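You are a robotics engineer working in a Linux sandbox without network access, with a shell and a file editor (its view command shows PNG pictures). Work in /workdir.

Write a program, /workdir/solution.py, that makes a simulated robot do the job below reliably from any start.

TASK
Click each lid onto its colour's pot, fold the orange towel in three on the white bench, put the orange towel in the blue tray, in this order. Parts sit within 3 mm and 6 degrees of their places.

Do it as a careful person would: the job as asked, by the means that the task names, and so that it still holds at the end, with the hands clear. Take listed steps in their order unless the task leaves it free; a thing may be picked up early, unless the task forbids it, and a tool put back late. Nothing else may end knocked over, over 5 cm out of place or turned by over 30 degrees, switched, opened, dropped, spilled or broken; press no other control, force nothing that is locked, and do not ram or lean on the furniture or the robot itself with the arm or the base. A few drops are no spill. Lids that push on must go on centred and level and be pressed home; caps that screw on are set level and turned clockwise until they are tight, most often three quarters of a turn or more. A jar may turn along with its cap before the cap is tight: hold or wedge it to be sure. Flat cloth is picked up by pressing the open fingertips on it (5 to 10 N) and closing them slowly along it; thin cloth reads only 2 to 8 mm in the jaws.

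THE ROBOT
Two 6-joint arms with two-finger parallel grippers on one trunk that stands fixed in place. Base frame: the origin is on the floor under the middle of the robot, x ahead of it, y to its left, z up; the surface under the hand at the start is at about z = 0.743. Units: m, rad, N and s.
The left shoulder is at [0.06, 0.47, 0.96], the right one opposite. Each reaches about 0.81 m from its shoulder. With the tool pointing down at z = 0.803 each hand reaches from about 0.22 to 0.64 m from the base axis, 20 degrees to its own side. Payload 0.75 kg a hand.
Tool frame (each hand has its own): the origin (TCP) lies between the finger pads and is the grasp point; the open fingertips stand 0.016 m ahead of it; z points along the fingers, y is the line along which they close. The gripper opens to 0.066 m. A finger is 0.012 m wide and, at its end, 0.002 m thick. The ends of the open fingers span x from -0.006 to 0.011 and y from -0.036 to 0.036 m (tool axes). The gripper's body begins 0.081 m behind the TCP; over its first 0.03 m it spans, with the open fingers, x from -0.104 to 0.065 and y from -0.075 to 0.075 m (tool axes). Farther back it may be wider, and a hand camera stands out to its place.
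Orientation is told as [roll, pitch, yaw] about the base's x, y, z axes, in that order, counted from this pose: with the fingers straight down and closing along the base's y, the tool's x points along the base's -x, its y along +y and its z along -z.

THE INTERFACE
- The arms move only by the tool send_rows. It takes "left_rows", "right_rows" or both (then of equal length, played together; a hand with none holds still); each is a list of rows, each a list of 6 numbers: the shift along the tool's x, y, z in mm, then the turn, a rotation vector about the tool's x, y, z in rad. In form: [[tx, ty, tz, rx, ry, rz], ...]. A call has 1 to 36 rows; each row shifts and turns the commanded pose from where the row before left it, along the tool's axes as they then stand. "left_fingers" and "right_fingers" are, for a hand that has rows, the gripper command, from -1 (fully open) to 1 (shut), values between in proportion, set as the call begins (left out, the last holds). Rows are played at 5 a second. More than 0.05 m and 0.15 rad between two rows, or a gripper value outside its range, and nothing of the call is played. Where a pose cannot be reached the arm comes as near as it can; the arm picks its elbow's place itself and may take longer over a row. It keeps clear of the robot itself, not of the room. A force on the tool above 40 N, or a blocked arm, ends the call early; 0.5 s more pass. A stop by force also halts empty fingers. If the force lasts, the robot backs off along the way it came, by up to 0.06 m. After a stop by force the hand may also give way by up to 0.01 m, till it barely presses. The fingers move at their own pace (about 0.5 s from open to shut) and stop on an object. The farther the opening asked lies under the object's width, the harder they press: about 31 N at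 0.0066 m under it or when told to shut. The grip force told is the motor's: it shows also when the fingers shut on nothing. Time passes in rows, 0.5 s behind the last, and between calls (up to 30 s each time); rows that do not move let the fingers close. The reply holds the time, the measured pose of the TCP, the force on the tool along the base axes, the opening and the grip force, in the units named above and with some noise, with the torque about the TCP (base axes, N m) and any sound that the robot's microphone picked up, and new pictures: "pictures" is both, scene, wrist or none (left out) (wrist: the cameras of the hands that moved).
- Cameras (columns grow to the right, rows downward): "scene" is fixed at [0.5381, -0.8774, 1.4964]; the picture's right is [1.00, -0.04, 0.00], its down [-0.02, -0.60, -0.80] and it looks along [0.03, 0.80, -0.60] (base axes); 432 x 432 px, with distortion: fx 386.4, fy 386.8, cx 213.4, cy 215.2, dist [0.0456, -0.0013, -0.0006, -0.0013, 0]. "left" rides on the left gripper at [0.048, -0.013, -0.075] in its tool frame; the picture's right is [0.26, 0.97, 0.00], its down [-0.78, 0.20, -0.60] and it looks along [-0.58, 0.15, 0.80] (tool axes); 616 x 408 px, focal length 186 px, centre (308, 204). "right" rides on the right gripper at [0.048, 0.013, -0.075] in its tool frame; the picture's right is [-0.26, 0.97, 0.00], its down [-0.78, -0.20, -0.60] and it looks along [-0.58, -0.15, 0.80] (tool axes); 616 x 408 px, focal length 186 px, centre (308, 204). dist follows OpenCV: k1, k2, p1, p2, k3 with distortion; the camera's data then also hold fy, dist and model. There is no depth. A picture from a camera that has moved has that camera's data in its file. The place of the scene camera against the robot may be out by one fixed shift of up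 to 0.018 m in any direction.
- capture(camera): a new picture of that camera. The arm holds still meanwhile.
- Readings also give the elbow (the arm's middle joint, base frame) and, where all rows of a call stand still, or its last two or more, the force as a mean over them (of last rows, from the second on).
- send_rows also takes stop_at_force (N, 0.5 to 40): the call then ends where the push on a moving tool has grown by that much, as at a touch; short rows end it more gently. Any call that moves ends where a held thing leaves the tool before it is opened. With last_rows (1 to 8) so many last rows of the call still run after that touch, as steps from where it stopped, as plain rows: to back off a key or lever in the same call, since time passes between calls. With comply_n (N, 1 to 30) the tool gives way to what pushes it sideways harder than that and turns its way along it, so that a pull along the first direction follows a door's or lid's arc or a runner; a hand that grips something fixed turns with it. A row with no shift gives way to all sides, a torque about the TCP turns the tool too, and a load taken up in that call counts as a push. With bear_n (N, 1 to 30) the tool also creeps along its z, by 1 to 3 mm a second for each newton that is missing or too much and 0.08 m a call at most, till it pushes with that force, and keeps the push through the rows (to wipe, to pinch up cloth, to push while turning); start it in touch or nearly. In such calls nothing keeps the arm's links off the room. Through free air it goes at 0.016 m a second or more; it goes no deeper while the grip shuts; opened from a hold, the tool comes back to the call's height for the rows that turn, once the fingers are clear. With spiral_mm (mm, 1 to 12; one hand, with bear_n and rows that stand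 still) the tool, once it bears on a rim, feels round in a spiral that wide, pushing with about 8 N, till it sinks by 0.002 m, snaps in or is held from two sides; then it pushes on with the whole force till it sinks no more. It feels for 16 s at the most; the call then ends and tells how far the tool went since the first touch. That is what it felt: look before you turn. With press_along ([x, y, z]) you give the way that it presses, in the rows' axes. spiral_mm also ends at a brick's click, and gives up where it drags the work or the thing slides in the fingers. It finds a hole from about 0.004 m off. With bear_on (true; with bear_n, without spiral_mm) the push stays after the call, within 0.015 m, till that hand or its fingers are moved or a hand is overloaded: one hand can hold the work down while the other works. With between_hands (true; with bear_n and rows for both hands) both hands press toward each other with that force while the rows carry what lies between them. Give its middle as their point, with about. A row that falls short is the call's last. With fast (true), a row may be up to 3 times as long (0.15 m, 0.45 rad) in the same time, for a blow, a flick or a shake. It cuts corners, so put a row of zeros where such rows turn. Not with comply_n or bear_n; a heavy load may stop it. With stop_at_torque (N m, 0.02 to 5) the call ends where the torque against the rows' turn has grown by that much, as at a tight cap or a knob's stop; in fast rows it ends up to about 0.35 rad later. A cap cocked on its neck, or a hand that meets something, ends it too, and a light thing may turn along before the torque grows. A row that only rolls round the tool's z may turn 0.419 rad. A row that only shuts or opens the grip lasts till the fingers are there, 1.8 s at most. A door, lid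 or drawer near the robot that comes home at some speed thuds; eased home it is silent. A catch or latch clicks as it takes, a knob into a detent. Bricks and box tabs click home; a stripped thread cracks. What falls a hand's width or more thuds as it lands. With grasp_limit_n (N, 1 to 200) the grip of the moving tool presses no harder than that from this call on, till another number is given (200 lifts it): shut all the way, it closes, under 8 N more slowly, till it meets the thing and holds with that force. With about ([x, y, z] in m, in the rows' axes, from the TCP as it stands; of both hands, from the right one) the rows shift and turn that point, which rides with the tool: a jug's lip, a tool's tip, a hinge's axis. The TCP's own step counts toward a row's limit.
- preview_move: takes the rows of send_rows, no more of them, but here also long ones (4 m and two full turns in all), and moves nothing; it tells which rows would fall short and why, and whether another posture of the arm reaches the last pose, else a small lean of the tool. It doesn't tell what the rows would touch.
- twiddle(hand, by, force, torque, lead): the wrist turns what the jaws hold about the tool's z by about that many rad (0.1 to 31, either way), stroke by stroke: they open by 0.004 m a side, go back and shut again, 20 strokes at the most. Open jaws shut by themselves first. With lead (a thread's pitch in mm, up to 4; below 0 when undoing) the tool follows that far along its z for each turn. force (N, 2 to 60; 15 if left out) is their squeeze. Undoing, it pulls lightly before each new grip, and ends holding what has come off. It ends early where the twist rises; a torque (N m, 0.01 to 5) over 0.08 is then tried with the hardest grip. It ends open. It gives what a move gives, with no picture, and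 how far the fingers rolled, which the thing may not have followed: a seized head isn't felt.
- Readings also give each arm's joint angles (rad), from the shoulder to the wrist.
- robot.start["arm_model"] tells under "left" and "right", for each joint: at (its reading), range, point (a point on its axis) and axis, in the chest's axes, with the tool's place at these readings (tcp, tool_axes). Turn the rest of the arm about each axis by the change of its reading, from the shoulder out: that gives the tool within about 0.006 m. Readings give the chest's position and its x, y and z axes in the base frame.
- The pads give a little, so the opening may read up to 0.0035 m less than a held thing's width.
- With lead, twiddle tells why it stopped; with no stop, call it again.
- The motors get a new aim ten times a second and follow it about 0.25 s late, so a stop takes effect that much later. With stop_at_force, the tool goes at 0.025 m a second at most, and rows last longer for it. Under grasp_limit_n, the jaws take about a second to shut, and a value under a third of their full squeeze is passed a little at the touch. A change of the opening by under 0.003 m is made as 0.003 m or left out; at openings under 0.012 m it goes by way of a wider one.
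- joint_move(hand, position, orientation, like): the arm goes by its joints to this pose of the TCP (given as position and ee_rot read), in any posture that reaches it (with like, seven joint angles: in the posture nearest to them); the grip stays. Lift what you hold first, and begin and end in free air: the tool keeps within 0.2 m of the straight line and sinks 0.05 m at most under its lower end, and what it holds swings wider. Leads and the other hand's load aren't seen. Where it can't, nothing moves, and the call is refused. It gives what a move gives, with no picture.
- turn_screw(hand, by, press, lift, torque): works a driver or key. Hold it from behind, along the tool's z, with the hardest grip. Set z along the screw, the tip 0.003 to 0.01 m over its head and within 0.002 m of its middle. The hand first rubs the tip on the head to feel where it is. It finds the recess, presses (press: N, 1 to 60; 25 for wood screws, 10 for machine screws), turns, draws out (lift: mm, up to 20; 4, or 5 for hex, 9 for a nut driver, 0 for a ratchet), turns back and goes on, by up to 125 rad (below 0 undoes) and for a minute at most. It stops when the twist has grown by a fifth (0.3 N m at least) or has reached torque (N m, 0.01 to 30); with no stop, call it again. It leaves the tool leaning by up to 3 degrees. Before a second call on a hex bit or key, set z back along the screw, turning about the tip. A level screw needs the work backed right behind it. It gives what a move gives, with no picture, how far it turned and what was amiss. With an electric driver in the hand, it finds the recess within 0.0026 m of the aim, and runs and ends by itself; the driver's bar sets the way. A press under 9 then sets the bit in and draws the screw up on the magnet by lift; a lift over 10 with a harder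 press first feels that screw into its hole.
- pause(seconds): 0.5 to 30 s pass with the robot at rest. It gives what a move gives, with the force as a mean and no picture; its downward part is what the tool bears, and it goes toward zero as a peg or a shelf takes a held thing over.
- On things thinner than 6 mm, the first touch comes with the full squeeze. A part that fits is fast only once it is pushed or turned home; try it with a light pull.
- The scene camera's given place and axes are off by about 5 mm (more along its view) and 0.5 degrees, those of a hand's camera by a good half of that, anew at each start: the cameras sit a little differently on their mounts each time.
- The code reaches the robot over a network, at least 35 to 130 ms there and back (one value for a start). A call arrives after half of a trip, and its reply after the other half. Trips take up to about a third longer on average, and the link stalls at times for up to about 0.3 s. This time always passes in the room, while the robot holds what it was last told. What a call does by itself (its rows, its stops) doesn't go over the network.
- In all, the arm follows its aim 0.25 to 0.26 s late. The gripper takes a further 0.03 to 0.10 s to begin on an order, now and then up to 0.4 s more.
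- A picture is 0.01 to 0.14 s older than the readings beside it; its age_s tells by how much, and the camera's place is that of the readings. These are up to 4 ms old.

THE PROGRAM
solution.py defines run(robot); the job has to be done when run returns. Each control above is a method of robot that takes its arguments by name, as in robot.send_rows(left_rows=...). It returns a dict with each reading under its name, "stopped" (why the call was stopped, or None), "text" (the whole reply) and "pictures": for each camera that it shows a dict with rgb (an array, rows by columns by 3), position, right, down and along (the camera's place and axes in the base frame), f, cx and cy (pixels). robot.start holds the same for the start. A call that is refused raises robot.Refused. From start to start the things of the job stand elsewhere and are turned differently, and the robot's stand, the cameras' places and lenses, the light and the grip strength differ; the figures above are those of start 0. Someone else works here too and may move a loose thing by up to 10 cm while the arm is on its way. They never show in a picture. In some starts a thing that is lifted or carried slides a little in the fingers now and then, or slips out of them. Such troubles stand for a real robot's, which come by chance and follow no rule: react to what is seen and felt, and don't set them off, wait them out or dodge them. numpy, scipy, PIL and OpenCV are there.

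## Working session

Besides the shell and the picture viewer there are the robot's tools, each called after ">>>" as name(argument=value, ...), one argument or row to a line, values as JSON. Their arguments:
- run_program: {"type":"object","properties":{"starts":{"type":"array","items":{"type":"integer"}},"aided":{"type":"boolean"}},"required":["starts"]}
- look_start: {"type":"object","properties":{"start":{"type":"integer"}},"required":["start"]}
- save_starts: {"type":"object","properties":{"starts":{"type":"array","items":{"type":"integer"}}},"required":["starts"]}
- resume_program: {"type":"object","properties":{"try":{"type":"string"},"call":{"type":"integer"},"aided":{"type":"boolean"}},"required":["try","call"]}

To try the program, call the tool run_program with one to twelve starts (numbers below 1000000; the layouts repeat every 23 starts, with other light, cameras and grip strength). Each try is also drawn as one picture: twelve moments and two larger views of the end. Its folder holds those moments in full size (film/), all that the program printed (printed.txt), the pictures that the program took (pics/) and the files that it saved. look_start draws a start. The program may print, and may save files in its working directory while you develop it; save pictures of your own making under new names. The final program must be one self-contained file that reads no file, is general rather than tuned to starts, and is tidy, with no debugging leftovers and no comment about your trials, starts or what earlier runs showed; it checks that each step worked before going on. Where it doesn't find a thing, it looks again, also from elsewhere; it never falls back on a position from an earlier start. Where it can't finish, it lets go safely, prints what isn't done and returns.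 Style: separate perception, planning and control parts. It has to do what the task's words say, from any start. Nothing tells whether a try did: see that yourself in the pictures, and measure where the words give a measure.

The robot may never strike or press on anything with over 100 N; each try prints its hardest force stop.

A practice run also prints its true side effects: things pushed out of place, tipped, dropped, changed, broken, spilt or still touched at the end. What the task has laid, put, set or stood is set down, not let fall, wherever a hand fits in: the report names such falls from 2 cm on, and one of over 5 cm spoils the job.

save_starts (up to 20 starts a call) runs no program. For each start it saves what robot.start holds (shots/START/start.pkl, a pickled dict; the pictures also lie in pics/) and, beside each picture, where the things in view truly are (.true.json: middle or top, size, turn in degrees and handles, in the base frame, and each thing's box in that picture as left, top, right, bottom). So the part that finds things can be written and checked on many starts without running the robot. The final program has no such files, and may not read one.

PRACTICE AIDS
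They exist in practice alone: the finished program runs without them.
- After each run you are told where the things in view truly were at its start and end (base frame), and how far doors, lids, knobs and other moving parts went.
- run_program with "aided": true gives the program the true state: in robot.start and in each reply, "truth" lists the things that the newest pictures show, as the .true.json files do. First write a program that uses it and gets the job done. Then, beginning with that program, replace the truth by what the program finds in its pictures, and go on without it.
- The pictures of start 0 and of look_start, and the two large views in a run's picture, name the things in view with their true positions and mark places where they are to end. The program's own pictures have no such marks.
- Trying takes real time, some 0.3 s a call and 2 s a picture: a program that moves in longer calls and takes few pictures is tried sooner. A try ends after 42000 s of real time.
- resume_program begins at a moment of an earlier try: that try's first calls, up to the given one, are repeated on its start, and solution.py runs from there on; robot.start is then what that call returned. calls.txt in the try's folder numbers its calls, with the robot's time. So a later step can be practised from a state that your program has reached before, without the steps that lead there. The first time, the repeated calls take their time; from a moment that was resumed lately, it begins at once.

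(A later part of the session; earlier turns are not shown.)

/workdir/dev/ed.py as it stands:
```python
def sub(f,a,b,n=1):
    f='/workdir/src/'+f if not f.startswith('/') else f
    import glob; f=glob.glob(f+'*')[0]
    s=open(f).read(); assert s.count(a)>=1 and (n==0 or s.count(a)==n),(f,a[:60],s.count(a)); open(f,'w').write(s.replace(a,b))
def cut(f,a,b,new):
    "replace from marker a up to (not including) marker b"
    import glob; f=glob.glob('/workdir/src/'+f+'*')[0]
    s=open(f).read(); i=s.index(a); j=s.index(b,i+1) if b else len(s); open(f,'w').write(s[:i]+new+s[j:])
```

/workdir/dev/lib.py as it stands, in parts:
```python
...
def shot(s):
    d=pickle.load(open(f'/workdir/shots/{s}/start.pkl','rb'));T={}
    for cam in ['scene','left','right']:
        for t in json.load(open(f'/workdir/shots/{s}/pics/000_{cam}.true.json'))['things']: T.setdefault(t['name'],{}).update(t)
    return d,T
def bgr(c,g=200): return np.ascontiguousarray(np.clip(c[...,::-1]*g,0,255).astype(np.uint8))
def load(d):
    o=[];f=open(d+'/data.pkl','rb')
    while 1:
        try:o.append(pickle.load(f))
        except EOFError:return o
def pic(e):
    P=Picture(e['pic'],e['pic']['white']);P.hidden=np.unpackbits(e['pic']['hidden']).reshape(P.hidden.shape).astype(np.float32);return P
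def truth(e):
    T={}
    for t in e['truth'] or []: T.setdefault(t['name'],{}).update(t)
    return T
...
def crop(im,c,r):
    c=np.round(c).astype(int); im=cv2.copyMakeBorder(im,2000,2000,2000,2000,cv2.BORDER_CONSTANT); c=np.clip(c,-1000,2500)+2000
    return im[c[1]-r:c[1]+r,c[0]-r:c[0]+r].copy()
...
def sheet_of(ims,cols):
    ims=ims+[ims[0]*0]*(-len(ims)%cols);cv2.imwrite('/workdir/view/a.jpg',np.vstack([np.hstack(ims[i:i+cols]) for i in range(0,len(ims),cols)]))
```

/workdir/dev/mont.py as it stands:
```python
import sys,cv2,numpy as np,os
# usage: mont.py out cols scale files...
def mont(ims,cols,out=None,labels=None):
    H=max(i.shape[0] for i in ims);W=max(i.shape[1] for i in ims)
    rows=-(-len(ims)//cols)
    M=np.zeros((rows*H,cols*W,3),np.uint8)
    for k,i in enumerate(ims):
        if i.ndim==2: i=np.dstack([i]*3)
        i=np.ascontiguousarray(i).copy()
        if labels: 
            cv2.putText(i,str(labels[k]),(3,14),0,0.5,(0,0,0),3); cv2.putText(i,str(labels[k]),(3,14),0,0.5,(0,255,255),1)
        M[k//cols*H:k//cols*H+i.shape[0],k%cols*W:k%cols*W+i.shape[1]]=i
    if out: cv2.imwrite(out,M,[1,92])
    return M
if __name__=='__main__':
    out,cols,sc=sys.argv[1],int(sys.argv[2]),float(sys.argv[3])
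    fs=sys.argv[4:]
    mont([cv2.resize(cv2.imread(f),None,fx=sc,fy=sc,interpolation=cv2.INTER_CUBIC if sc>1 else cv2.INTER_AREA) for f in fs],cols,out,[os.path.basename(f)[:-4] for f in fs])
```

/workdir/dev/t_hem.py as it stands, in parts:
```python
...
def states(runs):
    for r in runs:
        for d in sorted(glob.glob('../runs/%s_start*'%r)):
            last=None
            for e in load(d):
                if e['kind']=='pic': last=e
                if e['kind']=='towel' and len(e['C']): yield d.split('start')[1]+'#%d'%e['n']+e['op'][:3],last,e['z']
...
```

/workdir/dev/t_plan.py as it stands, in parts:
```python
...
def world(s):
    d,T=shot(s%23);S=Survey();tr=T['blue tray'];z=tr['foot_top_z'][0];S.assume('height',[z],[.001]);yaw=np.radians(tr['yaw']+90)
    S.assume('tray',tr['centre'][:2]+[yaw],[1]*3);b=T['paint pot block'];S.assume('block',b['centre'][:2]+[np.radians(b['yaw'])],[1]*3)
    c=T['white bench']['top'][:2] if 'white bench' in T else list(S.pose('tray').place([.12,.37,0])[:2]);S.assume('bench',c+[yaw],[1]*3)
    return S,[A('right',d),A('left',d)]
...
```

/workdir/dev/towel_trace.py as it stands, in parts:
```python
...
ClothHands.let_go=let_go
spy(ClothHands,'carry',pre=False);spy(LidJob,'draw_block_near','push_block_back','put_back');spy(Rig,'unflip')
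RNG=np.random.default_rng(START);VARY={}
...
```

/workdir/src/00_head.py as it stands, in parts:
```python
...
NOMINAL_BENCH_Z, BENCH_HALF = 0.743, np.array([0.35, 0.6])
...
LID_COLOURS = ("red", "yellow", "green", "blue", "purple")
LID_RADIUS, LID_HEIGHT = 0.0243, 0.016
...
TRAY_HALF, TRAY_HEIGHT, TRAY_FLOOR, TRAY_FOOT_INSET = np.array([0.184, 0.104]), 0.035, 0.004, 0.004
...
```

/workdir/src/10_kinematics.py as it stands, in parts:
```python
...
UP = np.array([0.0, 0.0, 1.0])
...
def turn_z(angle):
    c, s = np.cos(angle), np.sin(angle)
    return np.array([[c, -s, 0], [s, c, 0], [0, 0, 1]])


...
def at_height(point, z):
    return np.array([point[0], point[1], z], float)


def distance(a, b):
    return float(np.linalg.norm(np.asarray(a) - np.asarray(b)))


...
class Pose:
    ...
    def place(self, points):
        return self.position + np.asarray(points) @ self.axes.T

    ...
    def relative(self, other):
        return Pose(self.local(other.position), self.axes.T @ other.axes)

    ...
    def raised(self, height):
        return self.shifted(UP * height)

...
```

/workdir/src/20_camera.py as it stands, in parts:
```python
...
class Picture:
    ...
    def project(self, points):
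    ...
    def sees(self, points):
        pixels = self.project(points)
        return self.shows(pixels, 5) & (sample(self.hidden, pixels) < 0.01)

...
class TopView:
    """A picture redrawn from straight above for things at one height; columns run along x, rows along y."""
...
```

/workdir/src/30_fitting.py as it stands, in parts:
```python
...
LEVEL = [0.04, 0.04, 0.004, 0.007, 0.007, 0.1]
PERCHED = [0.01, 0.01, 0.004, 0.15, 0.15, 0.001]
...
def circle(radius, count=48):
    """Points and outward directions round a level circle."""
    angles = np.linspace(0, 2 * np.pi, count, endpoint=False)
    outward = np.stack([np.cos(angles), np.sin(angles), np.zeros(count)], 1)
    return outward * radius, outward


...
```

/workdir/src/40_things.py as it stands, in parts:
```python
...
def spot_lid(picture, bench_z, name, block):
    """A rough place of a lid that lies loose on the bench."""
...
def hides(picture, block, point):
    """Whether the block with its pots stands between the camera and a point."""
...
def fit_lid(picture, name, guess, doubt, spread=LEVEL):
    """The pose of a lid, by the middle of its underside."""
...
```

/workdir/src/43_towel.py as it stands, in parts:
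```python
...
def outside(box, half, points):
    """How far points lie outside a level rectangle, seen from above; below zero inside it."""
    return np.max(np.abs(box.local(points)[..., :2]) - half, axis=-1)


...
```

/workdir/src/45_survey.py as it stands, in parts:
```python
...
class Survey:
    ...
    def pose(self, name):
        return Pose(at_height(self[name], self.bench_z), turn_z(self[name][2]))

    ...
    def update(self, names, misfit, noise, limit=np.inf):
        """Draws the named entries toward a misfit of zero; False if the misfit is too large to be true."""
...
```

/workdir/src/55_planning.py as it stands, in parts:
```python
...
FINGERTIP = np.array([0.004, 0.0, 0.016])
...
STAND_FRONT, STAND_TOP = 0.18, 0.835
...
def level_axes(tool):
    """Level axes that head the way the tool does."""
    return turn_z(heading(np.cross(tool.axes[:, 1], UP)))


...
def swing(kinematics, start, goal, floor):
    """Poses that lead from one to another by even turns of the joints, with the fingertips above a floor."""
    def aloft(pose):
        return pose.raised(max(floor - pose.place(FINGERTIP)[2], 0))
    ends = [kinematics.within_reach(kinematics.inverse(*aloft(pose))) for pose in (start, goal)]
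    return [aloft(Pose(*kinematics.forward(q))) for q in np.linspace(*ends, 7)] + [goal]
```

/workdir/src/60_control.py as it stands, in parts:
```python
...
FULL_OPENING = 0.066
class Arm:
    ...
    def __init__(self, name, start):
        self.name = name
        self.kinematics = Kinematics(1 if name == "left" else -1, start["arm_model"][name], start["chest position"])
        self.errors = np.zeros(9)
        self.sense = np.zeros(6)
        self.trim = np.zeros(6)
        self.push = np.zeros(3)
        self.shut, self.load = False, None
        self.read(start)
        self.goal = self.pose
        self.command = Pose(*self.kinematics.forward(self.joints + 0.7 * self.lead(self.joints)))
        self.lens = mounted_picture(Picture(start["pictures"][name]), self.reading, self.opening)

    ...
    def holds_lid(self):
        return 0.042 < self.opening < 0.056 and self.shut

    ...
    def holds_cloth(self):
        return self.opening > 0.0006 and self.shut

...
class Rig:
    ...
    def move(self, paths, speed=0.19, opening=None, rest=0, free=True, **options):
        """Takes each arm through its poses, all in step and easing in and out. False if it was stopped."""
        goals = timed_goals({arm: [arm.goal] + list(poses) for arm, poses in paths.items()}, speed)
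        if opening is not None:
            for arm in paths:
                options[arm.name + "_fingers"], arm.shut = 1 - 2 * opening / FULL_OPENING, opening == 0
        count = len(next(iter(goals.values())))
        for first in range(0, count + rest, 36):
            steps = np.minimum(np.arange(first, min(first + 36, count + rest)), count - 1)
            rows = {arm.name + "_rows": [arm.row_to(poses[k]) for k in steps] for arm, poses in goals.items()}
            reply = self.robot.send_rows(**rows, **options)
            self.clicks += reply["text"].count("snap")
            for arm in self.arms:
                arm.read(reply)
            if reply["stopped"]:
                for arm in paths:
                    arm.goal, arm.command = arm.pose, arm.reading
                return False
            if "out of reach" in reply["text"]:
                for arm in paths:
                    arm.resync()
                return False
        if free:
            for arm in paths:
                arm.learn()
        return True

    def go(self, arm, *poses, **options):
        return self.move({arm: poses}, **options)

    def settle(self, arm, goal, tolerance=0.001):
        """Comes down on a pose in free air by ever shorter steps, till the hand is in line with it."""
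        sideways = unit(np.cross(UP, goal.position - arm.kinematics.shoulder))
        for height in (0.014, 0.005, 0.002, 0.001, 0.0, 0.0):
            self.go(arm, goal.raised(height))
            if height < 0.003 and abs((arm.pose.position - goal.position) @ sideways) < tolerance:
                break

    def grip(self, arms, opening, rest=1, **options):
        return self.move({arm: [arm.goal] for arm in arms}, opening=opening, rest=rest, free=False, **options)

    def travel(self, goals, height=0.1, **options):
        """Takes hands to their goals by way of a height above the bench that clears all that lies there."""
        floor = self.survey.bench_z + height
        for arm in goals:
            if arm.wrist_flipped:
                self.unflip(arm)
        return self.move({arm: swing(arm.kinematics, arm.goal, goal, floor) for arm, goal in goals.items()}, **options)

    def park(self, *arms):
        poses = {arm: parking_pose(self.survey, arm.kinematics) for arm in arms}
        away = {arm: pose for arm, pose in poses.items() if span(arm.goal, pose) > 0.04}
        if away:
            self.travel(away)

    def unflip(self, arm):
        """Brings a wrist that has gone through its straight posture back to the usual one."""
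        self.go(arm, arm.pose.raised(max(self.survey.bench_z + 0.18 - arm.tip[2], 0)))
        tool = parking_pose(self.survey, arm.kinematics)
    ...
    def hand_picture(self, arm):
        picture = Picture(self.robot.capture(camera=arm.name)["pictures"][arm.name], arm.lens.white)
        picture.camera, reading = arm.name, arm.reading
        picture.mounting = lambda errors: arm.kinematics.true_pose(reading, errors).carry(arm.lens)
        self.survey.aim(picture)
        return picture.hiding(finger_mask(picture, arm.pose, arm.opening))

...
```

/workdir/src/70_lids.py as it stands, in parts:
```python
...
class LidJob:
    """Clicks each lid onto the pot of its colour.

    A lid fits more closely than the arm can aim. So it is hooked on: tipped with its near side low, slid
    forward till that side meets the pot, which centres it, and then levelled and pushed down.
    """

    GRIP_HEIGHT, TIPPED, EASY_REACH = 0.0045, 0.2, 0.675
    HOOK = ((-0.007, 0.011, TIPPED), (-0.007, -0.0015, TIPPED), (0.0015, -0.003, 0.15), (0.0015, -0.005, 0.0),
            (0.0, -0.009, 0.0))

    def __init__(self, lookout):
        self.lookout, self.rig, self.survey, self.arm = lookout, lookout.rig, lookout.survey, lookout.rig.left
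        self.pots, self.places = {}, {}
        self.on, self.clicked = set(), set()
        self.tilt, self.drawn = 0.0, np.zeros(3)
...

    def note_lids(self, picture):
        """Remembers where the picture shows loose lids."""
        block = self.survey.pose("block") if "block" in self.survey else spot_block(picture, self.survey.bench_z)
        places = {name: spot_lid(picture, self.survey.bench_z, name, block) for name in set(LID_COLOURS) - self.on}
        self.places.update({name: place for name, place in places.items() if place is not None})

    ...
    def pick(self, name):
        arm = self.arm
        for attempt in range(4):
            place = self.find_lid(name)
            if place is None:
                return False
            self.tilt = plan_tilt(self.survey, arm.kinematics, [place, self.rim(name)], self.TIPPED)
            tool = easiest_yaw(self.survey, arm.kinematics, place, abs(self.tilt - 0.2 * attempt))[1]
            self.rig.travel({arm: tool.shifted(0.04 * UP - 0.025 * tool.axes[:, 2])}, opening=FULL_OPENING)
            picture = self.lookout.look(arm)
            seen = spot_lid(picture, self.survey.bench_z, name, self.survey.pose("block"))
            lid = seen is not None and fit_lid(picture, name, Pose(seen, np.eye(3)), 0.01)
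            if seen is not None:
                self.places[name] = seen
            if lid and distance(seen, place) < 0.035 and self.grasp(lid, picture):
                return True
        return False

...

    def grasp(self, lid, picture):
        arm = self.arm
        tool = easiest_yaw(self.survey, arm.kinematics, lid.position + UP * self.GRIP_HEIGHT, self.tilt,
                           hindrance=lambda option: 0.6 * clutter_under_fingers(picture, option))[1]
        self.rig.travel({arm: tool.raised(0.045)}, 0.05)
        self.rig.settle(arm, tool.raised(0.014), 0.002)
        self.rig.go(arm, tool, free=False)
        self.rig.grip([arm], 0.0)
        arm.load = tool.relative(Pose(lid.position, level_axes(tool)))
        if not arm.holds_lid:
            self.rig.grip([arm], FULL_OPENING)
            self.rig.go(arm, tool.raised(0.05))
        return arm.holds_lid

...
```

```bash
cd /workdir && cat src/40_things.py src/20_camera.py
```

```text
# ======================================================================================
# Perception: the fingers, the tray, the pot block and the lids
# ======================================================================================

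FINGER_EDGES = (((-0.002, 0.0331, 0.012), (-0.0186, 0.0368, -0.045), (-1, -1, 0)),
                ((0.0015, 0.0328, 0.016), (0.0075, 0.0328, 0.016), (0, -1, 1)),
                ((0.0095, 0.0355, 0.013), (0.0172, 0.0469, -0.02), (1, 0, 0)))
FINGER_BODY = np.array([(-0.001, 0, 0.016), (0.009, 0, 0.016), (0.009, 0.002, 0.016), (0.023, 0.022, -0.044),
                        (0.023, 0.003, -0.044), (-0.024, 0.004, -0.064), (0.024, 0.003, -0.066),
                        (0.025, 0.05, -0.066), (-0.024, 0.05, -0.066)])


def mounted_picture(picture, tool, opening):
    """A hand's picture given in the tool frame, with the camera's true place found from the open fingers."""
    picture.position, picture.axes = tool.relative(picture)
    detect = step_detector(picture, -np.minimum(picture.colour.max(-1), 0.7), 0.08)
    contours = [Contour(np.linspace(a, b, 14) * side, np.tile(unit(np.subtract(b, a)) * side, (14, 1)),
                        np.tile(unit(outward) * side, (14, 1)), detect)
                for a, b, outward in FINGER_EDGES for side in ([1, 1, 1], [1, -1, 1])]
    fit = fit_outline(picture, lambda _: contours, ORIGIN, [0.004] * 6, (30, 20, 10, 5, 3), 58)
    if fit:
        picture.position, picture.axes = fit.relative(picture)
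    return picture.hiding(finger_mask(picture, ORIGIN, opening))


def finger_mask(picture, tool, opening):
    """The pixels that the hand's own fingers cover."""
    mask = np.zeros(picture.rgb.shape[:2], np.uint8)
    for side in ([1, 1, 1], [1, -1, 1]):
        pixels = picture.project(tool.place((FINGER_BODY + [0, opening / 2, 0]) * side))
        cv2.fillConvexPoly(mask, cv2.convexHull(np.clip(pixels, -2e4, 2e4).round().astype(np.int32)), 1)
    return morph(mask, cv2.MORPH_DILATE, 3).astype(np.float32)


def lid_mask(picture, lid, margin):
    mask = np.zeros(picture.rgb.shape[:2], np.uint8)
    points = np.concatenate([circle(LID_RADIUS + margin)[0] + UP * z for z in (-margin / 2, LID_HEIGHT + margin)])
    cv2.fillConvexPoly(mask, cv2.convexHull(picture.project(lid.place(points)).round().astype(np.int32)), 1)
    return mask.astype(np.float32)


def spot_bench(picture):
    """A rough pose of the bench: the rectangle of its size that is white inside and not outside."""
    view = TopView(picture, NOMINAL_BENCH_Z, low=(0.0, -0.9), high=(1.2, 1.3), cell=0.01)
    white = np.where(view.seen, (view.colour.min(-1) > 0.72) & (hsv(view.colour)[1] < 0.15), 0.4).astype(np.float32)
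    inner = np.round(2 * BENCH_HALF / view.cell).astype(int) | 1
    best = (0.0, None)
    for yaw in np.arange(-20.0, 21):
        straighten = cv2.getRotationMatrix2D((white.shape[1] / 2, white.shape[0] / 2), yaw, 1)
        straight = cv2.warpAffine(white, straighten, white.shape[::-1], borderValue=0.4) - 0.4
        small, same, large = (cv2.boxFilter(straight, -1, tuple((inner + more).tolist()), normalize=False)
                              for more in (-10, 0, 10))
        score = 2 * same - small - large
        if score.max() > best[0]:
            row, column = np.unravel_index(score.argmax(), score.shape)
            centre = view.place(cv2.invertAffineTransform(straighten) @ [column, row, 1])
            best = (score.max(), Pose(at_height(centre, NOMINAL_BENCH_Z), turn_z(np.radians(yaw))))
    return best[1]


def fit_bench(picture, guess, doubt):
    vivid = morph(np.ptp(picture.colour, axis=-1) > 0.33, cv2.MORPH_DILATE, 3)
    detect = step_detector(picture, np.clip(picture.colour.min(-1), 0.45, 0.9), 0.08, vivid)
    points, outward = rectangle(BENCH_HALF, 90)
    contours = [Contour(points, np.cross(UP, outward), outward, detect)]
    return fit_outline(picture, lambda _: contours, guess, LOOSE, search_reaches(picture, guess, doubt), 50)


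def spot_tray(picture, bench_z):
    """A rough pose of the tray, if the picture shows nearly all of it."""
    view = TopView(picture, bench_z + TRAY_HEIGHT / 2, cell=0.003)
    blue = morph(has_hue(view.colour, "blue", 0.35, 0.3), cv2.MORPH_OPEN, 2)
    for region in regions(blue, 2 * TRAY_HALF.prod() / view.cell ** 2):
        centre, sides, angle = cv2.minAreaRect(view.grid[region].astype(np.float32))
        if np.allclose(sorted(sides), 2 * TRAY_HALF[::-1], atol=0.07):
            return Pose(at_height(centre, bench_z), turn_z(wrap(np.radians(angle + 90 * (sides[0] < sides[1])), np.pi)))
    return None


def fit_tray(picture, guess, doubt):
    detect = step_detector(picture, np.clip(purity(picture.colour, "blue"), 0.1, 0.28), 0.08)
    base = rectangle(TRAY_HALF)
    return fit_outline(picture, lambda viewpoint: [prism_contour(base, TRAY_HEIGHT, viewpoint, detect, TRAY_FOOT_INSET)],
                       guess, LOOSE, search_reaches(picture, guess, doubt), 40)


def spot_block(picture, bench_z):
    """A rough pose of the block: the five colours in the pots' pattern, on dark wood."""
    view = TopView(picture, bench_z + POT_HEIGHT - 0.008, cell=0.004)
    layers = np.stack([cv2.blur((has_hue(view.colour, name, 0.42, 0.28) & view.seen).astype(np.float32), (7, 7))
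                       for name in LID_COLOURS], -1)
    layers = np.maximum(np.sqrt(np.abs(layers)), 0.3 * ~view.seen[..., None])
    wood = cv2.blur(((view.colour.max(-1) < 0.6) & view.seen).astype(np.float32), (35, 35))
    best = (0.0, None)
    for yaw in np.radians(np.arange(0, 90, 5)):
        shifts = np.round(POT_SPOTS @ turn_z(yaw).T / view.cell).astype(int)
        at_spots = np.stack([np.roll(layers, -shift[1::-1], (0, 1)) for shift in shifts])
        score = np.minimum(at_spots.max(0).mean(-1), at_spots.max(-1).mean(0)) * np.minimum(0.5 + 2 * wood, 1)
        if score.max() > best[0]:
            centre = view.grid[np.unravel_index(score.argmax(), score.shape)]
            best = (score.max(), Pose(at_height(centre, bench_z), turn_z(yaw)))
    return best[1] if best[0] > 0.47 else None


def fit_block(picture, guess, doubt, lids, spread=LOOSE):
    """The block by its outline and, for each pot, its white rim or the top of the lid named in `lids`."""
    value = picture.colour.min(-1)
    vivid = morph(np.ptp(picture.colour, axis=-1) > 0.3, cv2.MORPH_DILATE, 3)
    edge = step_detector(picture, -np.minimum(value, 0.7), 0.1, vivid)
    mouth = step_detector(picture, -np.minimum(value, 0.7), 0.1)
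    rim = ridge_detector(value, picture.hidden, POT_RIM_WIDTH, 0.07)
    tops = {pot: step_detector(picture, purity(picture.colour, name), 0.1) for pot, name in lids.items()}

    def pot_contour(pot, viewpoint):
        spot = POT_SPOTS[pot]
        if pot in tops:
            top = ring(at_height(spot, SEATED_LID_TOP), LID_RADIUS - 0.0004, tops[pot])
            return top.part(np.sum((viewpoint - top.points) * top.outward, 1) < 0)
        if distance(viewpoint, at_height(spot, POT_HEIGHT)) < 0.17:
            return ring(at_height(spot, POT_HEIGHT), POT_RIM_RADIUS - POT_RIM_WIDTH / 2, mouth)
        return ring(at_height(spot, POT_HEIGHT), POT_RIM_RADIUS, rim)

    def shape(viewpoint):
        outline = prism_contour(rectangle(BLOCK_HALF, 24, 0.006), BLOCK_THICKNESS, viewpoint, edge)
        rising = (viewpoint - outline.points) / (viewpoint - outline.points)[:, 2:]
        sight_lines = outline.points + np.linspace(0, POT_HEIGHT - BLOCK_THICKNESS, 5)[:, None, None] * rising
        past_pots = np.linalg.norm((sight_lines[:, :, None] - POT_SPOTS)[..., :2], axis=-1).min((0, 2)) > LID_RADIUS
        return [pot_contour(pot, viewpoint) for pot in range(len(POT_SPOTS))] + [outline.part(past_pots)]
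    return fit_outline(picture, shape, guess, spread, search_reaches(picture, guess, doubt), 25)


def pot_colours(picture, block):
    """For each lid colour, how much of each pot's mouth shows that colour."""
    mouth = np.concatenate([circle(radius, 16)[0] for radius in (0.004, 0.009, 0.014)])
    pixels = picture.project(block.place(POT_SPOTS[:, None] + mouth + UP * (POT_HEIGHT - 0.003)))
    colour, seen = sample(picture.colour, pixels), sample(1 - picture.hidden, pixels)
    return np.array([(has_hue(colour, name) * seen).mean(1) for name in LID_COLOURS])


def shows_rim(picture, block, pot):
    """Whether a pot's white rim can be seen, so that it has no lid on."""
    rings = [circle(radius, 24)[0] for radius in POT_RIM_RADIUS + np.linspace(-0.0015, 0.0015, 5)]
    centre = at_height(POT_SPOTS[pot], POT_HEIGHT)
    rim, inside = (sample(picture.colour, picture.project(block.place(centre + points))).min(-1)
                   for points in (np.array(rings), circle(0.015, 24)[0]))
    return np.mean(rim.max(0) > inside + 0.15) > 0.5


def assign_pots(picture, block):
    """Which pot has which colour, if at least four of them show theirs."""
    shares, names = pot_colours(picture, block), range(len(LID_COLOURS))
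    pots = max(itertools.permutations(names), key=lambda order: shares[names, order].sum())
    return dict(zip(LID_COLOURS, pots)) if np.sum(shares[names, pots] > 0.3) >= 4 else None


def spot_lid(picture, bench_z, name, block):
    """A rough place of a lid that lies loose on the bench."""
    view = TopView(picture, bench_z + LID_HEIGHT * 0.6)
    masks = [morph(has_hue(view.colour, name, least, 0.3) & view.seen, cv2.MORPH_OPEN, 5) for least in (0.25, 0.14)]
    full = np.pi * (LID_RADIUS / view.cell) ** 2
    best = (0.0, None)
    for region in itertools.chain(*[regions(mask, 0.45 * full) for mask in masks]):
        places = view.grid[region]
        centre = at_height(places.mean(0), bench_z)
        if len(places) > 2.4 * full or np.ptp(places, axis=0).max() > 0.095 or hides(picture, block, centre + UP * 0.01):
            continue
        around = view.at(view.colour, centre + circle(0.045)[0])
        on_white = np.mean((around.min(-1) > 0.45) & (hsv(around)[1] < 0.22))
        score = on_white * min(len(places) / full, 1) * purity(view.colour[region], name).mean()
        if on_white > 0.25 and score > best[0]:
            best = (score, centre)
    return best[1]


def hides(picture, block, point):
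    """Whether the block with its pots stands between the camera and a point."""
    if block is None:
        return False
    solids = [at_height(BLOCK_HALF, 0) * np.sign(POT_SPOTS[1:])]
    solids += [np.concatenate([circle(LID_RADIUS, 12)[0] + at_height(spot, z) for z in (0.01, 0.065)])
               for spot in POT_SPOTS]
    pixel = tuple(map(float, picture.project(point)))
    return any(cv2.pointPolygonTest(cv2.convexHull(picture.project(block.place(solid)).astype(np.float32)), pixel,
                                    False) >= 0 for solid in solids)


def clutter_under_fingers(picture, tool):
    """The share of the ground round the open fingertips that shows something other than the bench."""
    spots = np.concatenate([tool.place(FINGERTIP + [0, side * 0.041, 0]) + circle(0.009, 8)[0] for side in (1, -1)])
    _, saturation, value = hsv(sample(picture.colour, picture.project(spots)))
    return float(np.mean(picture.sees(spots) & ((saturation > 0.25) | (value < 0.35))))


def fit_lid(picture, name, guess, doubt, spread=LEVEL):
    """The pose of a lid, by the middle of its underside."""
    detect = step_detector(picture, purity(picture.colour, name), 0.08)
    base = circle(LID_RADIUS, 64)
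    return fit_outline(picture, lambda viewpoint: [prism_contour(base, LID_HEIGHT, viewpoint, detect)],
                       guess, spread, search_reaches(picture, guess, doubt), 18)


# ======================================================================================
# Perception: pictures and colours
# ======================================================================================

class Picture:
    """One picture with its camera model and white-balanced colours."""

    def __init__(self, data, usual_white=None):
        self.rgb = np.asarray(data["rgb"], np.float32)
        self.position = np.array(data["position"], float)
        self.axes = Rotation.from_matrix(np.column_stack([data["right"], data["down"], data["along"]])).as_matrix()
        self.focal = np.array([data["f"], data.get("fy", data["f"])], float)
        self.centre = np.array([data["cx"], data["cy"]], float) - 0.5
        self.dist = np.array(data.get("dist", np.zeros(5)), float)
        self.white = self.bench_colour() if usual_white is None else usual_white * self.exposure(usual_white)
        self.colour = np.minimum(self.rgb / self.white, 255 / self.white.max()).astype(np.float32)
        self.hidden = np.zeros(self.rgb.shape[:2], np.float32)
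        self.camera, self.mounting = None, None

    def bench_colour(self):
        """The colour that the white bench has in this picture."""
        x, y = np.meshgrid(np.linspace(0.33, 0.85, 60), np.linspace(-0.2, 0.55, 80))
        pixels = self.project(np.stack([x, y, np.full_like(x, NOMINAL_BENCH_Z)], -1).reshape(-1, 3))
        values = sample(self.rgb, pixels[self.shows(pixels)])
        floor = values.min(1)
        values = values[floor >= 0.7 * np.percentile(floor, 92)]
        unclipped = values[values.max(1) < 250]
        tint = np.median(unit(unclipped if len(unclipped) > 30 else values), axis=0)
        return tint * np.median(np.linalg.norm(values, axis=1))

    def exposure(self, usual_white):
        """How much brighter than usual the white things are in this picture."""
        colour = np.minimum(self.rgb[::3, ::3] / usual_white, 255 / usual_white.max())
        floor = colour.min(-1)
        greys = floor[(floor > 0.8 * colour.max(-1)) & (floor > 0.65 * np.percentile(floor, 98))]
        return float(np.clip(np.percentile(greys, 70), 0.45, 1.6)) if len(greys) > 100 else 1.0

    def project(self, points):
        local = (np.asarray(points) - self.position) @ self.axes
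        xy = local[..., :2] / np.maximum(local[..., 2:], 1e-3)
        if self.dist.any():
            k1, k2, p1, p2, k3 = self.dist
            x, y = np.clip(xy[..., 0], -1.5, 1.5), np.clip(xy[..., 1], -1.5, 1.5)
            r2 = x * x + y * y
            gain = 1 + r2 * (k1 + r2 * (k2 + r2 * k3))
            xy = np.stack([x * gain + 2 * p1 * x * y + p2 * (r2 + 2 * x * x),
                           y * gain + 2 * p2 * x * y + p1 * (r2 + 2 * y * y)], -1)
        return xy * self.focal + self.centre

    def rays(self, pixels):
        xy = (np.asarray(pixels, float) - self.centre) / self.focal
        if self.dist.any():
            xy = cv2.undistortPoints(xy.reshape(-1, 1, 2), np.eye(3), self.dist).reshape(xy.shape)
        return unit(np.concatenate([xy, np.ones_like(xy[..., :1])], -1) @ self.axes.T)

    def on_plane(self, pixels, point, normal=UP):
        rays = self.rays(pixels)
        reach = (np.asarray(point) - self.position) @ normal / np.minimum(rays @ normal, -1e-3)
        return self.position + rays * reach[..., None]

    def shows(self, pixels, border=1):
        size = np.array(self.rgb.shape[1::-1])
        return np.all((pixels >= border) & (pixels <= size - 1 - border), axis=-1)

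    def sees(self, points):
        pixels = self.project(points)
        return self.shows(pixels, 5) & (sample(self.hidden, pixels) < 0.01)

    def hiding(self, mask):
        """The same picture with more of it counted as hidden."""
        other = copy.copy(self)
        other.hidden = np.maximum(self.hidden, mask)
        return other


def sample(image, pixels):
    """Interpolated image values at an array of (column, row) places; zero outside."""
    pixels = np.asarray(pixels, np.float32)
    flat = np.clip(pixels.reshape(-1, 2), -1e4, 1e4)
    grid = np.concatenate([flat, np.zeros((1024 - len(flat) % 1024, 2), np.float32)]).reshape(-1, 1024, 2)
    values = cv2.remap(image, grid, None, cv2.INTER_LINEAR, borderMode=cv2.BORDER_CONSTANT)
    return values.reshape((-1,) + image.shape[2:])[:len(flat)].reshape(pixels.shape[:-1] + image.shape[2:])


def hsv(colour):
    """Hue in degrees, saturation and value of an array of colours."""
    flat = np.ascontiguousarray(colour, np.float32).reshape(-1, 1, 3)
    return np.moveaxis(cv2.cvtColor(flat, cv2.COLOR_RGB2HSV).reshape(colour.shape), -1, 0)


def has_hue(colour, name, least_saturation=0.3, least_value=0.2):
    hue, saturation, value = hsv(colour)
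    middle, width = HUES[name]
    return (np.abs(wrap(hue - middle, 360)) < width) & (saturation > least_saturation) & (value > least_value)


def purity(colour, name):
    """How purely each pixel shows a hue, whatever its brightness; zero on anything grey."""
    pure = cv2.cvtColor(np.float32([[[HUES[name][0] % 360, 1, 1]]]), cv2.COLOR_HSV2RGB)[0, 0]
    return np.maximum(colour @ unit(pure - pure.mean()).astype(np.float32) / (colour.max(-1) + 0.1), 0)


def disc(radius):
    return cv2.getStructuringElement(cv2.MORPH_ELLIPSE, (2 * int(round(radius)) + 1,) * 2)


def morph(mask, operation, radius):
    return cv2.morphologyEx(mask.astype(np.uint8), operation, disc(radius)) > 0


def regions(mask, least_area=1):
    """The connected parts of a mask, largest first."""
    count, labels, stats, _ = cv2.connectedComponentsWithStats(mask.astype(np.uint8))
    order = sorted(range(1, count), key=lambda k: -stats[k, cv2.CC_STAT_AREA])
    return [labels == k for k in order if stats[k, cv2.CC_STAT_AREA] >= least_area]


class TopView:
    """A picture redrawn from straight above for things at one height; columns run along x, rows along y."""

    def __init__(self, picture, z, low=(0.15, -0.7), high=(1.0, 1.05), cell=0.002):
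        self.low, self.cell, self.z = np.array(low, float), cell, z
        x, y = np.meshgrid(*[a + cell * np.arange(round((b - a) / cell)) for a, b in zip(low, high)])
        self.grid = np.stack([x, y], -1)
        pixels = picture.project(np.stack([x, y, np.full_like(x, z)], -1))
        self.colour = sample(picture.colour, pixels)
        self.seen = sample(1 - picture.hidden, pixels) > 0.99

    def place(self, cells):
        return self.low + np.asarray(cells, float) * self.cell

    def cells(self, places):
        return (np.asarray(places, float)[..., :2] - self.low) / self.cell

    def at(self, image, places):
        return sample(np.asarray(image, np.float32), self.cells(places))
```

```bash
cd /workdir/dev && cat > t_lid.py <<'E'
"t_lid.py runs: false and missed lids in the kept pictures"
from lib import *
import inspect
bad=[];n=miss=0
for run in sys.argv[1:]:
  for d in sorted(glob.glob('../runs/%s_start*'%run)):
    T={}
    for e in load(d):
        if e['kind']=='towel': break
        if e['kind']!='pic' or e['n']>60: continue
        for k,v in truth(e).items(): T.setdefault(k,{}).update(v)
        if 'white bench' not in T or 'paint pot block' not in T: continue
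        b=T['white bench'];bench=Pose(np.array(b['top']),turn_z(np.radians(b['turn']+90) if 'turn' in b else np.radians(b['turn_deg']+90)));z=bench.position[2]
        k=T['paint pot block'];block=Pose(at_height(k['middle'],z),turn_z(np.radians(k.get('turn',k.get('turn_deg')))));P=pic(e)
        for c in LID_COLOURS:
            t=T.get(c+' pot lid')
            if not t or t['middle'][2]>z+.02: continue
            p=spot_lid(P,bench if 'bench_z' not in inspect.signature(spot_lid).parameters else z,c,block);n+=1
            if p is not None and distance(p[:2],t['middle'][:2])>.04:
                print(d[8:],e['n'],e['cam'],c,p.round(2),t['middle']);im=crop(bgr(P.colour),P.project(p),60);cv2.circle(im,(60,60),12,(0,0,0));cv2.putText(im,c,(0,10),0,.4,(255,0,255));bad.append(im)
            miss+=p is None and c+' pot lid' in truth(e) and bool(P.sees(np.array(t['middle'])))
print(n,'missed',miss)
if bad: sheet_of(bad[:24],8)
E
python - <<'E'
from lib import *
print(shot(0)[1]['white bench'])
E
python t_lid.py 019
```

```text
{'name': 'white bench', 'top': [0.574, 0.157, 0.743], 'size': [1.18, 0.68], 'yaw': -89.0}Traceback (most recent call last):
  File "/workdir/dev/t_lid.py", line 13, in <module>
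    b=T['white bench'];bench=Pose(np.array(b['top']),turn_z(np.radians(b['turn']+90) if 'turn' in b else np.radians(b['turn_deg']+90)));z=bench.position[2]
                                                                                                                    ~^^^^^^^^^^^^
KeyError: 'turn_deg'
```

```bash
cd /workdir/dev && sed -i "s/np.radians(b\['turn'\]+90) if 'turn' in b else np.radians(b\['turn_deg'\]+90)/np.radians(b['yaw']+90)/; s/k.get('turn',k.get('turn_deg'))/k['yaw']/" t_lid.py && python t_lid.py 019
```

```text
Traceback (most recent call last):
  File "/workdir/dev/t_lid.py", line 14, in <module>
    k=T['paint pot block'];block=Pose(at_height(k['middle'],z),turn_z(np.radians(k['yaw'])));P=pic(e)
                                                ~^^^^^^^^^^
KeyError: 'middle'
```

```bash
cd /workdir/dev && sed -i "s/or 'paint pot block' not in T: continue/or 'middle' not in T.get('paint pot block',{}): continue/; s/if not t or t\['middle'\]/if not t or 'middle' not in t or t['middle']/" t_lid.py && python t_lid.py 019; python -c "
from lib import *
print(shot(0)[1]['paint pot block'],shot(0)[1]['red pot lid'])"
```

```text
0 missed 0
{'name': 'paint pot block', 'centre': [0.593, 0.523, 0.77], 'size': [0.17, 0.17, 0.054], 'yaw': -75.0, 'tilt': 0, 'foot_top_z': [0.743, 0.797], 'box': [291, 199, 368, 265]} {'name': 'red pot lid', 'centre': [0.44, 0.262, 0.751], 'size': [0.049, 0.049, 0.016], 'yaw': -49.0, 'tilt': 0, 'foot_top_z': [0.743, 0.759], 'box': [483, 99, 536, 140]}
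```

```bash
cd /workdir/dev && sed -i "s/'middle'/'centre'/g" t_lid.py && python t_lid.py 019
```

```text
019_start10 3 left red [0.44 0.18 0.74] [0.41, 0.238, 0.748]
019_start10 3 left blue [0.31 0.24 0.74] [0.291, 0.295, 0.748]
019_start10 5 right red [ 0.94 -0.68  0.74] [0.41, 0.238, 0.748]
019_start10 11 left red [0.73 0.81 0.74] [0.41, 0.238, 0.748]
019_start10 11 left blue [ 0.61 -0.24  0.74] [0.291, 0.295, 0.748]
019_start10 60 left blue [ 0.61 -0.26  0.74] [0.291, 0.295, 0.748]
019_start12 8 left yellow [0.98 0.58 0.75] [0.4, 0.015, 0.756]
019_start12 10 left yellow [0.98 0.59 0.75] [0.4, 0.015, 0.756]
019_start12 20 left yellow [0.93 0.58 0.75] [0.4, 0.015, 0.756]
019_start15 8 right yellow [ 0.96 -0.52  0.74] [0.612, 0.194, 0.743]
019_start20 3 left red [0.45 0.2  0.75] [0.497, 0.164, 0.757]
019_start20 24 left yellow [ 0.56 -0.67  0.75] [0.286, 0.191, 0.757]
019_start21 3 left red [0.89 0.6  0.75] [0.556, 0.105, 0.755]
019_start21 8 left red [0.64 0.61 0.75] [0.556, 0.105, 0.755]
019_start21 10 left red [0.82 0.98 0.75] [0.556, 0.105, 0.755]
019_start21 11 left red [0.78 0.88 0.75] [0.556, 0.105, 0.755]
019_start21 12 scene yellow [ 0.2  -0.16  0.75] [0.332, 0.079, 0.755]
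019_start21 19 scene yellow [ 0.2  -0.16  0.75] [0.332, 0.079, 0.755]
019_start21 29 left red [0.5  0.63 0.75] [0.556, 0.105, 0.755]
019_start21 40 left yellow [ 0.19 -0.12  0.75] [0.332, 0.079, 0.755]
019_start21 42 left yellow [ 0.2  -0.3   0.75] [0.332, 0.079, 0.755]
019_start21 44 left yellow [ 0.19 -0.35  0.75] [0.332, 0.079, 0.755]
019_start21 46 left yellow [ 0.19 -0.47  0.75] [0.332, 0.079, 0.755]
019_start21 50 scene yellow [ 0.2  -0.17  0.75] [0.332, 0.079, 0.755]
019_start21 54 scene yellow [ 0.2  -0.16  0.75] [0.332, 0.079, 0.755]
019_start21 58 scene yellow [ 0.2  -0.17  0.75] [0.332, 0.079, 0.755]
019_start22 3 left green [0.32 0.95 0.75] [0.304, 0.9, 0.756]
019_start22 3 left blue [0.34 0.84 0.75] [0.327, 0.807, 0.756]
019_start22 8 right purple [0.3  0.57 0.75] [0.262, 0.604, 0.756]
019_start22 41 left red [0.94 0.81 0.75] [0.533, 0.561, 0.756]
019_start3 3 left purple [0.33 0.2  0.75] [0.312, 0.243, 0.757]
019_start3 4 right blue [ 0.59 -0.37  0.75] [0.371, 0.56, 0.757]
019_start3 5 right blue [ 0.6  -0.41  0.75] [0.371, 0.56, 0.757]
019_start3 8 right blue [0.36 0.6  0.75] [0.371, 0.56, 0.757]
019_start3 9 left red [0.99 0.9  0.75] [0.467, 0.259, 0.757]
019_start3 9 left purple [0.33 0.2  0.75] [0.312, 0.243, 0.757]
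019_start4 3 left yellow [0.97 0.23 0.74] [0.578, 0.199, 0.749]
019_start4 8 left yellow [0.31 1.   0.74] [0.578, 0.199, 0.749]
019_start4 12 left yellow [0.45 0.66 0.74] [0.578, 0.199, 0.749]
019_start4 31 left yellow [0.75 0.79 0.74] [0.578, 0.199, 0.749]
804 missed 5
```

```bash
cd /workdir/dev && cat pv.py; python - <<'E'
from lib import *
for e in load('../runs/019_start15'):
    if e['kind']=='pic' and 40<e['n']<216:
        t=truth(e).get('red pot lid');print(e['n'],e['cam'][0],t and (t.get('centre'),t.get('tilt')),end=' | ')
E
```

```text
# usage: pv.py run scale cols n1 n2 ...  (call numbers; prefix 'S:' switches start)
from lib import *
run,sc,cols=sys.argv[1],float(sys.argv[2]),int(sys.argv[3]);ims=[];lab=[]
for a in sys.argv[4:]:
    if a.endswith(':'): s=a[:-1];D={e['n']:e for e in load(f'../runs/{run}_start{s}') if e['kind']=='pic'};continue
    ims.append(cv2.resize(D[int(a)]['pic']['rgb'][...,::-1],None,fx=sc,fy=sc,interpolation=cv2.INTER_AREA));lab.append(f"{s} {a} {D[int(a)]['cam']}")
mont(ims,cols,'../view/a.jpg',lab)
43 l ([0.356, 0.201, 0.743], 0) | 53 l ([0.031, 0.206, 0.054], 180) | 54 l ([0.031, 0.206, 0.054], 180) | 55 s ([0.031, 0.206, 0.054], 180) | 56 r None | 58 l None | 60 l None | 62 l None | 64 l None | 66 l None | 67 s None | 69 l None | 77 l None | 88 l None | 98 l None | 106 l None | 119 l None | 129 l None | 137 l None | 148 l None | 157 l None | 159 l None | 160 l None | 161 s None | 162 r None | 164 l None | 166 l None | 168 l None | 170 l None | 172 l None | 173 s None | 174 l None | 175 s None | 177 l None | 178 l None | 179 s None | 180 r None | 182 l None | 184 l None | 186 l None | 188 l None | 190 l None | 191 s None | 192 l None | 193 s None | 195 l None | 196 l None | 197 s None | 198 r None | 200 l ([0.031, 0.206, 0.054],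 180) | 202 l None | 204 l None | 206 l None | 208 l None | 209 s None | 210 l None | 211 s None | 213 l None | 215 s None | 
```

```bash
cd /workdir/dev && sed -n 42,56p ../runs/019_start15/calls.txt; python - <<'E'
from lib import *
for e in load('../runs/019_start15'):
    if e['kind']=='pic' and 25<e['n']<56:
        t=truth(e).get('red pot lid');print(e['n'],e['cam'][0],t and (t.get('centre'),t.get('tilt')),e.get('pose',[0])[0],e.get('opening'), e.get('joints'))
E
python pv.py 019 .8 2 15: 43 53; ls ../runs/019_start15/film
```

```text
42 56.3 s send_rows
43 56.5 s capture
44 58.0 s send_rows
45 59.3 s send_rows
46 60.3 s send_rows
47 61.4 s send_rows
48 62.6 s send_rows
49 64.1 s send_rows
50 65.5 s send_rows
51 67.2 s send_rows
52 69.1 s send_rows
53 69.4 s capture
54 69.7 s capture
55 70.0 s capture
56 70.4 s capture
33 l ([0.412, 0.204, 0.743], 0) [0.63  0.501 0.864] 0.0207 [-0.055  0.678  1.232  0.     0.962 -0.001]
43 l ([0.356, 0.201, 0.743], 0) [0.41  0.202 0.815] 0.0659 [ 0.654  0.477  1.756  0.002  0.842 -0.003]
53 l ([0.031, 0.206, 0.054], 180) [0.382 0.203 0.816] 0.0655 [ 0.692  0.39   1.913  0.004  0.708 -0.006]
54 l ([0.031, 0.206, 0.054], 180) [0.382 0.203 0.816] 0.0655 [ 0.692  0.391  1.913  0.004  0.709 -0.006]
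55 s ([0.031, 0.206, 0.054], 180) 0 None None
00_0s.png
01_43s.png
02_89s.png
03_176s.png
04_244s.png
05_299s.png
06_387s.png
07_450s.png
08_535s.png
09_662s.png
10_740s.png
11_834s.png
```

View /workdir/view/a.jpg

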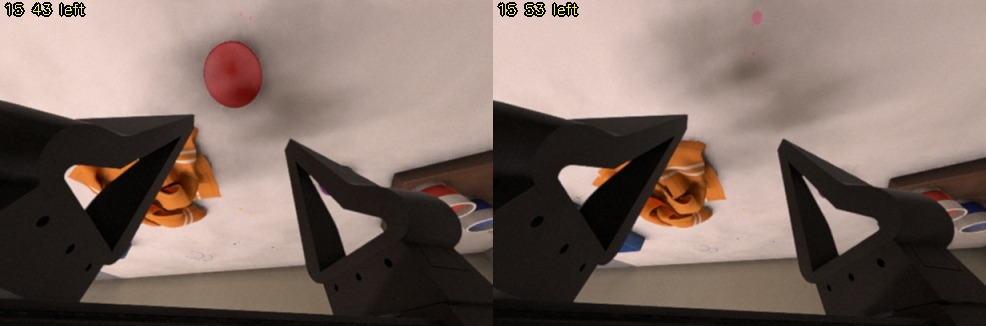

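```bash
cd /workdir/dev && sed -n 1,12p ../runs/019_start12/log.txt | cut -c1-110; python - <<'E'
from lib import *
for e in load('../runs/019_start12'):
    if e['kind']=='pic' and 36<e['n']<125 and e['cam']=='left':
        T=truth(e);print(e['n'],e['pose'][0],e.get('opening'),'tilt',round(np.degrees(np.arccos(-e['pose'][1][2,2]))),[(k[0],v['centre'],v['tilt']) for k,v in T.items() if 'lid' in k and 'centre' in v and distance(v['centre'],e['pose'][0])<.12])
E
```

```text
#40 49s TEXT heard: snap
#42 53s TEXT left hand out of reach, approached as far as the arm can: row 10 (row 10: joint 2 at its end (1 i
#88 108s STOPPED stopped in row 3 (left hand): the force on the tool passed its limit at 48 N (the readings ar
#92 112s STOPPED stopped in row 3 (left hand): the force on the tool passed its limit at 49 N (the readings ar
#93 114s STOPPED stopped in row 3 (left hand): the force on the tool passed its limit at 40 N (the readings ar
#93 114s TEXT heard: snap
#121 149s TEXT heard: snap
#151 188s TEXT heard: snap
#180 224s TEXT heard: snap
#184 229s > push_block_back
#188 236s SEE start {} folds 0 145x211 r53 whole True 0.23 top 58 [[-31,71,1],[59,65,28],[69,-61,1],[-80,-81,2
#189 237s CHECKPOINT folds0
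43 [0.79  0.522 0.903] 0.0659 tilt 47 []
44 [0.791 0.522 0.903] 0.0659 tilt 47 []
47 [0.403 0.028 0.828] 0.0659 tilt 7 [('y', [0.4, 0.015, 0.756], 0)]
56 [0.581 0.335 0.875] 0.047 tilt 15 [('y', [0.587, 0.331, 0.866], 12)]
67 [0.585 0.333 0.88 ] 0.047 tilt 16 [('y', [0.59, 0.329, 0.873], 3)]
81 [0.584 0.332 0.876] 0.0199 tilt 15 [('y', [0.562, 0.336, 0.805], 34)]
96 [0.43  0.341 0.832] 0.0659 tilt 5 [('b', [0.428, 0.342, 0.756], 0)]
104 [0.629 0.395 0.882] 0.0477 tilt 16 [('b', [0.628, 0.393, 0.869], 12)]
115 [0.626 0.396 0.877] 0.0197 tilt 15 [('b', [0.597, 0.398, 0.798], 0)]
124 [0.416 0.438 0.831] 0.0657 tilt 4 [('g', [0.416, 0.434, 0.756], 0)]
```

```bash
cd /workdir/dev && python - <<'E'
from ed import *
sub('40','''def spot_lid(picture, bench_z, name, block):
    """A rough place of a lid that lies loose on the bench."""
    view = TopView(picture, bench_z + LID_HEIGHT * 0.6)
''','''def spot_lid(picture, name, bench, tray, block):
    """A rough place of a lid that lies loose on the bench."""
    view = TopView(picture, bench.position[2] + LID_HEIGHT * 0.6)
''')
sub('40','''        centre = at_height(places.mean(0), bench_z)
        if len(places) > 2.4 * full or np.ptp(places, axis=0).max() > 0.095 or hides(picture, block, centre + UP * 0.01):
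            continue
''','''        centre = at_height(places.mean(0), bench.position[2])
        if len(places) > 2.4 * full or np.ptp(places, axis=0).max() > 0.095 or hides(picture, block, centre + UP * 0.01):
            continue
        if outside(bench, BENCH_HALF, centre) > -0.012 or outside(tray, TRAY_HALF, centre) < 0.02:
            continue
''')
sub('70','''spot_lid(picture, self.survey.bench_z, name, block) for name in set''','''self.spot(picture, name, block) for name in set''')
sub('70','''    def note_lids(self, picture):''','''    def spot(self, picture, name, block):
        return spot_lid(picture, name, self.survey.pose("bench"), self.survey.pose("tray"), block)

    def note_lids(self, picture):''')
sub('70','''spot_lid(picture, self.survey.bench_z, name, self.survey.pose("block"))''','''self.spot(picture, name, self.survey.pose("block"))''')
sub('70','self.grasp(lid, picture):\n                return True','self.grasp(name, lid, picture, LEVEL):\n                return True')
sub('70','and self.grasp(lid, picture)\n','and self.grasp(name, lid, picture, PERCHED)\n')
sub('70','''    def grasp(self, lid, picture):
''','''    def grasp(self, name, lid, picture, spread):
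        """Takes a lid, unless a last look from just above it shows that it has moved."""
''')
sub('70','''        self.rig.settle(arm, tool.raised(0.014), 0.002)
        self.rig.go(arm, tool, free=False)
        self.rig.grip([arm], 0.0)
        arm.load = tool.relative(Pose(lid.position, level_axes(tool)))
''','''        self.rig.settle(arm, tool.raised(0.014), 0.002)
        again = fit_lid(self.rig.hand_picture(arm), name, lid, 0.008, spread)
        if again and distance(again.position, lid.position) < 0.007:
            self.rig.go(arm, tool, free=False)
            self.rig.grip([arm], self.SQUEEZE)
            arm.load = tool.relative(Pose(lid.position, level_axes(tool)))
''')
sub('70','GRIP_HEIGHT, TIPPED, EASY_REACH = 0.0045, 0.2, 0.675','GRIP_HEIGHT, SQUEEZE, TIPPED, EASY_REACH = 0.0045, 0.036, 0.2, 0.675')
sub('70','for attempt in range(4):\n            place = self.find_lid','for attempt in (0, 0, 0, 1, 2, 3):\n            place = self.find_lid')
sub('60','self.shut, self.load = False, None','self.asked, self.load = FULL_OPENING, None')
sub('60','return 0.042 < self.opening < 0.056 and self.shut','return self.asked < 0.042 < self.opening < 0.056')
sub('60','return self.opening > 0.0006 and self.shut','return self.asked < 0.0006 < self.opening')
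sub('60','''options[arm.name + "_fingers"], arm.shut = 1 - 2 * opening / FULL_OPENING, opening == 0''','''options[arm.name + "_fingers"], arm.asked = 1 - 2 * opening / FULL_OPENING, opening''')
sub('60','''        if away:
            self.travel(away)

    def unflip(self, arm):
        """Brings a wrist that has gone through its straight posture back to the usual one."""
''','''        if away and not self.travel(away):
            for arm in away:
                self.recover(arm)

    def recover(self, arm):
        """Takes an arm that is stuck, or whose wrist has gone through its straight posture, to its parking place."""
''')
sub('60','''            if arm.wrist_flipped:
                self.unflip(arm)''','''            if arm.wrist_flipped:
                self.recover(arm)''')
sub('55','''    def aloft(pose):
        return pose.raised(max(floor - pose.place(FINGERTIP)[2], 0))''','''    def aloft(pose):
        ahead, _, height = pose.place(FINGERTIP)
        return pose.raised(max(floor - height, min(STAND_FRONT + 0.15 - ahead, 0.06) + STAND_TOP - height, 0))''')
sub('/workdir/dev/towel_trace',"'unflip'","'recover'")
E
grep -n "\.shut" ../src/*.py ../dev/towel_trace.py ../dev/trace.py
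sed -i "s/p=spot_lid(P,bench if.*n+=1/p=spot_lid(P,c,bench,tray,block);n+=1/; s/;P=pic(e)/;P=pic(e);tray=Pose(np.array(T['blue tray']['centre']),turn_z(np.radians(T['blue tray']['yaw']+90)))/; s/e\['n'\]>60: continue/not 7<e['n']<100: continue/; s/if 'white bench' not in T/if 'white bench' not in T or 'centre' not in T.get('blue tray',{})/" t_lid.py; python t_lid.py 019
```

```text
019_start22 8 right purple [0.3  0.57 0.75] [0.262, 0.604, 0.756]
019_start3 8 right blue [0.36 0.6  0.75] [0.371, 0.56, 0.757]
019_start3 9 left purple [0.33 0.2  0.75] [0.312, 0.243, 0.757]
657 missed 12
```

```bash
cd /workdir/dev && python tw.py 019 135 14 0 1 3 4 9 10
```

```text
(no output)
```

```bash
cd /workdir/dev && python - <<'E'
from ed import *
sub('55','min(STAND_FRONT + 0.15 - ahead, 0.06) + STAND_TOP - height, 0))','STAND_TOP + 0.06 - 4 * max(ahead - STAND_FRONT - 0.05, 0) - height, 0))')
E
```

```text
(no output)
```

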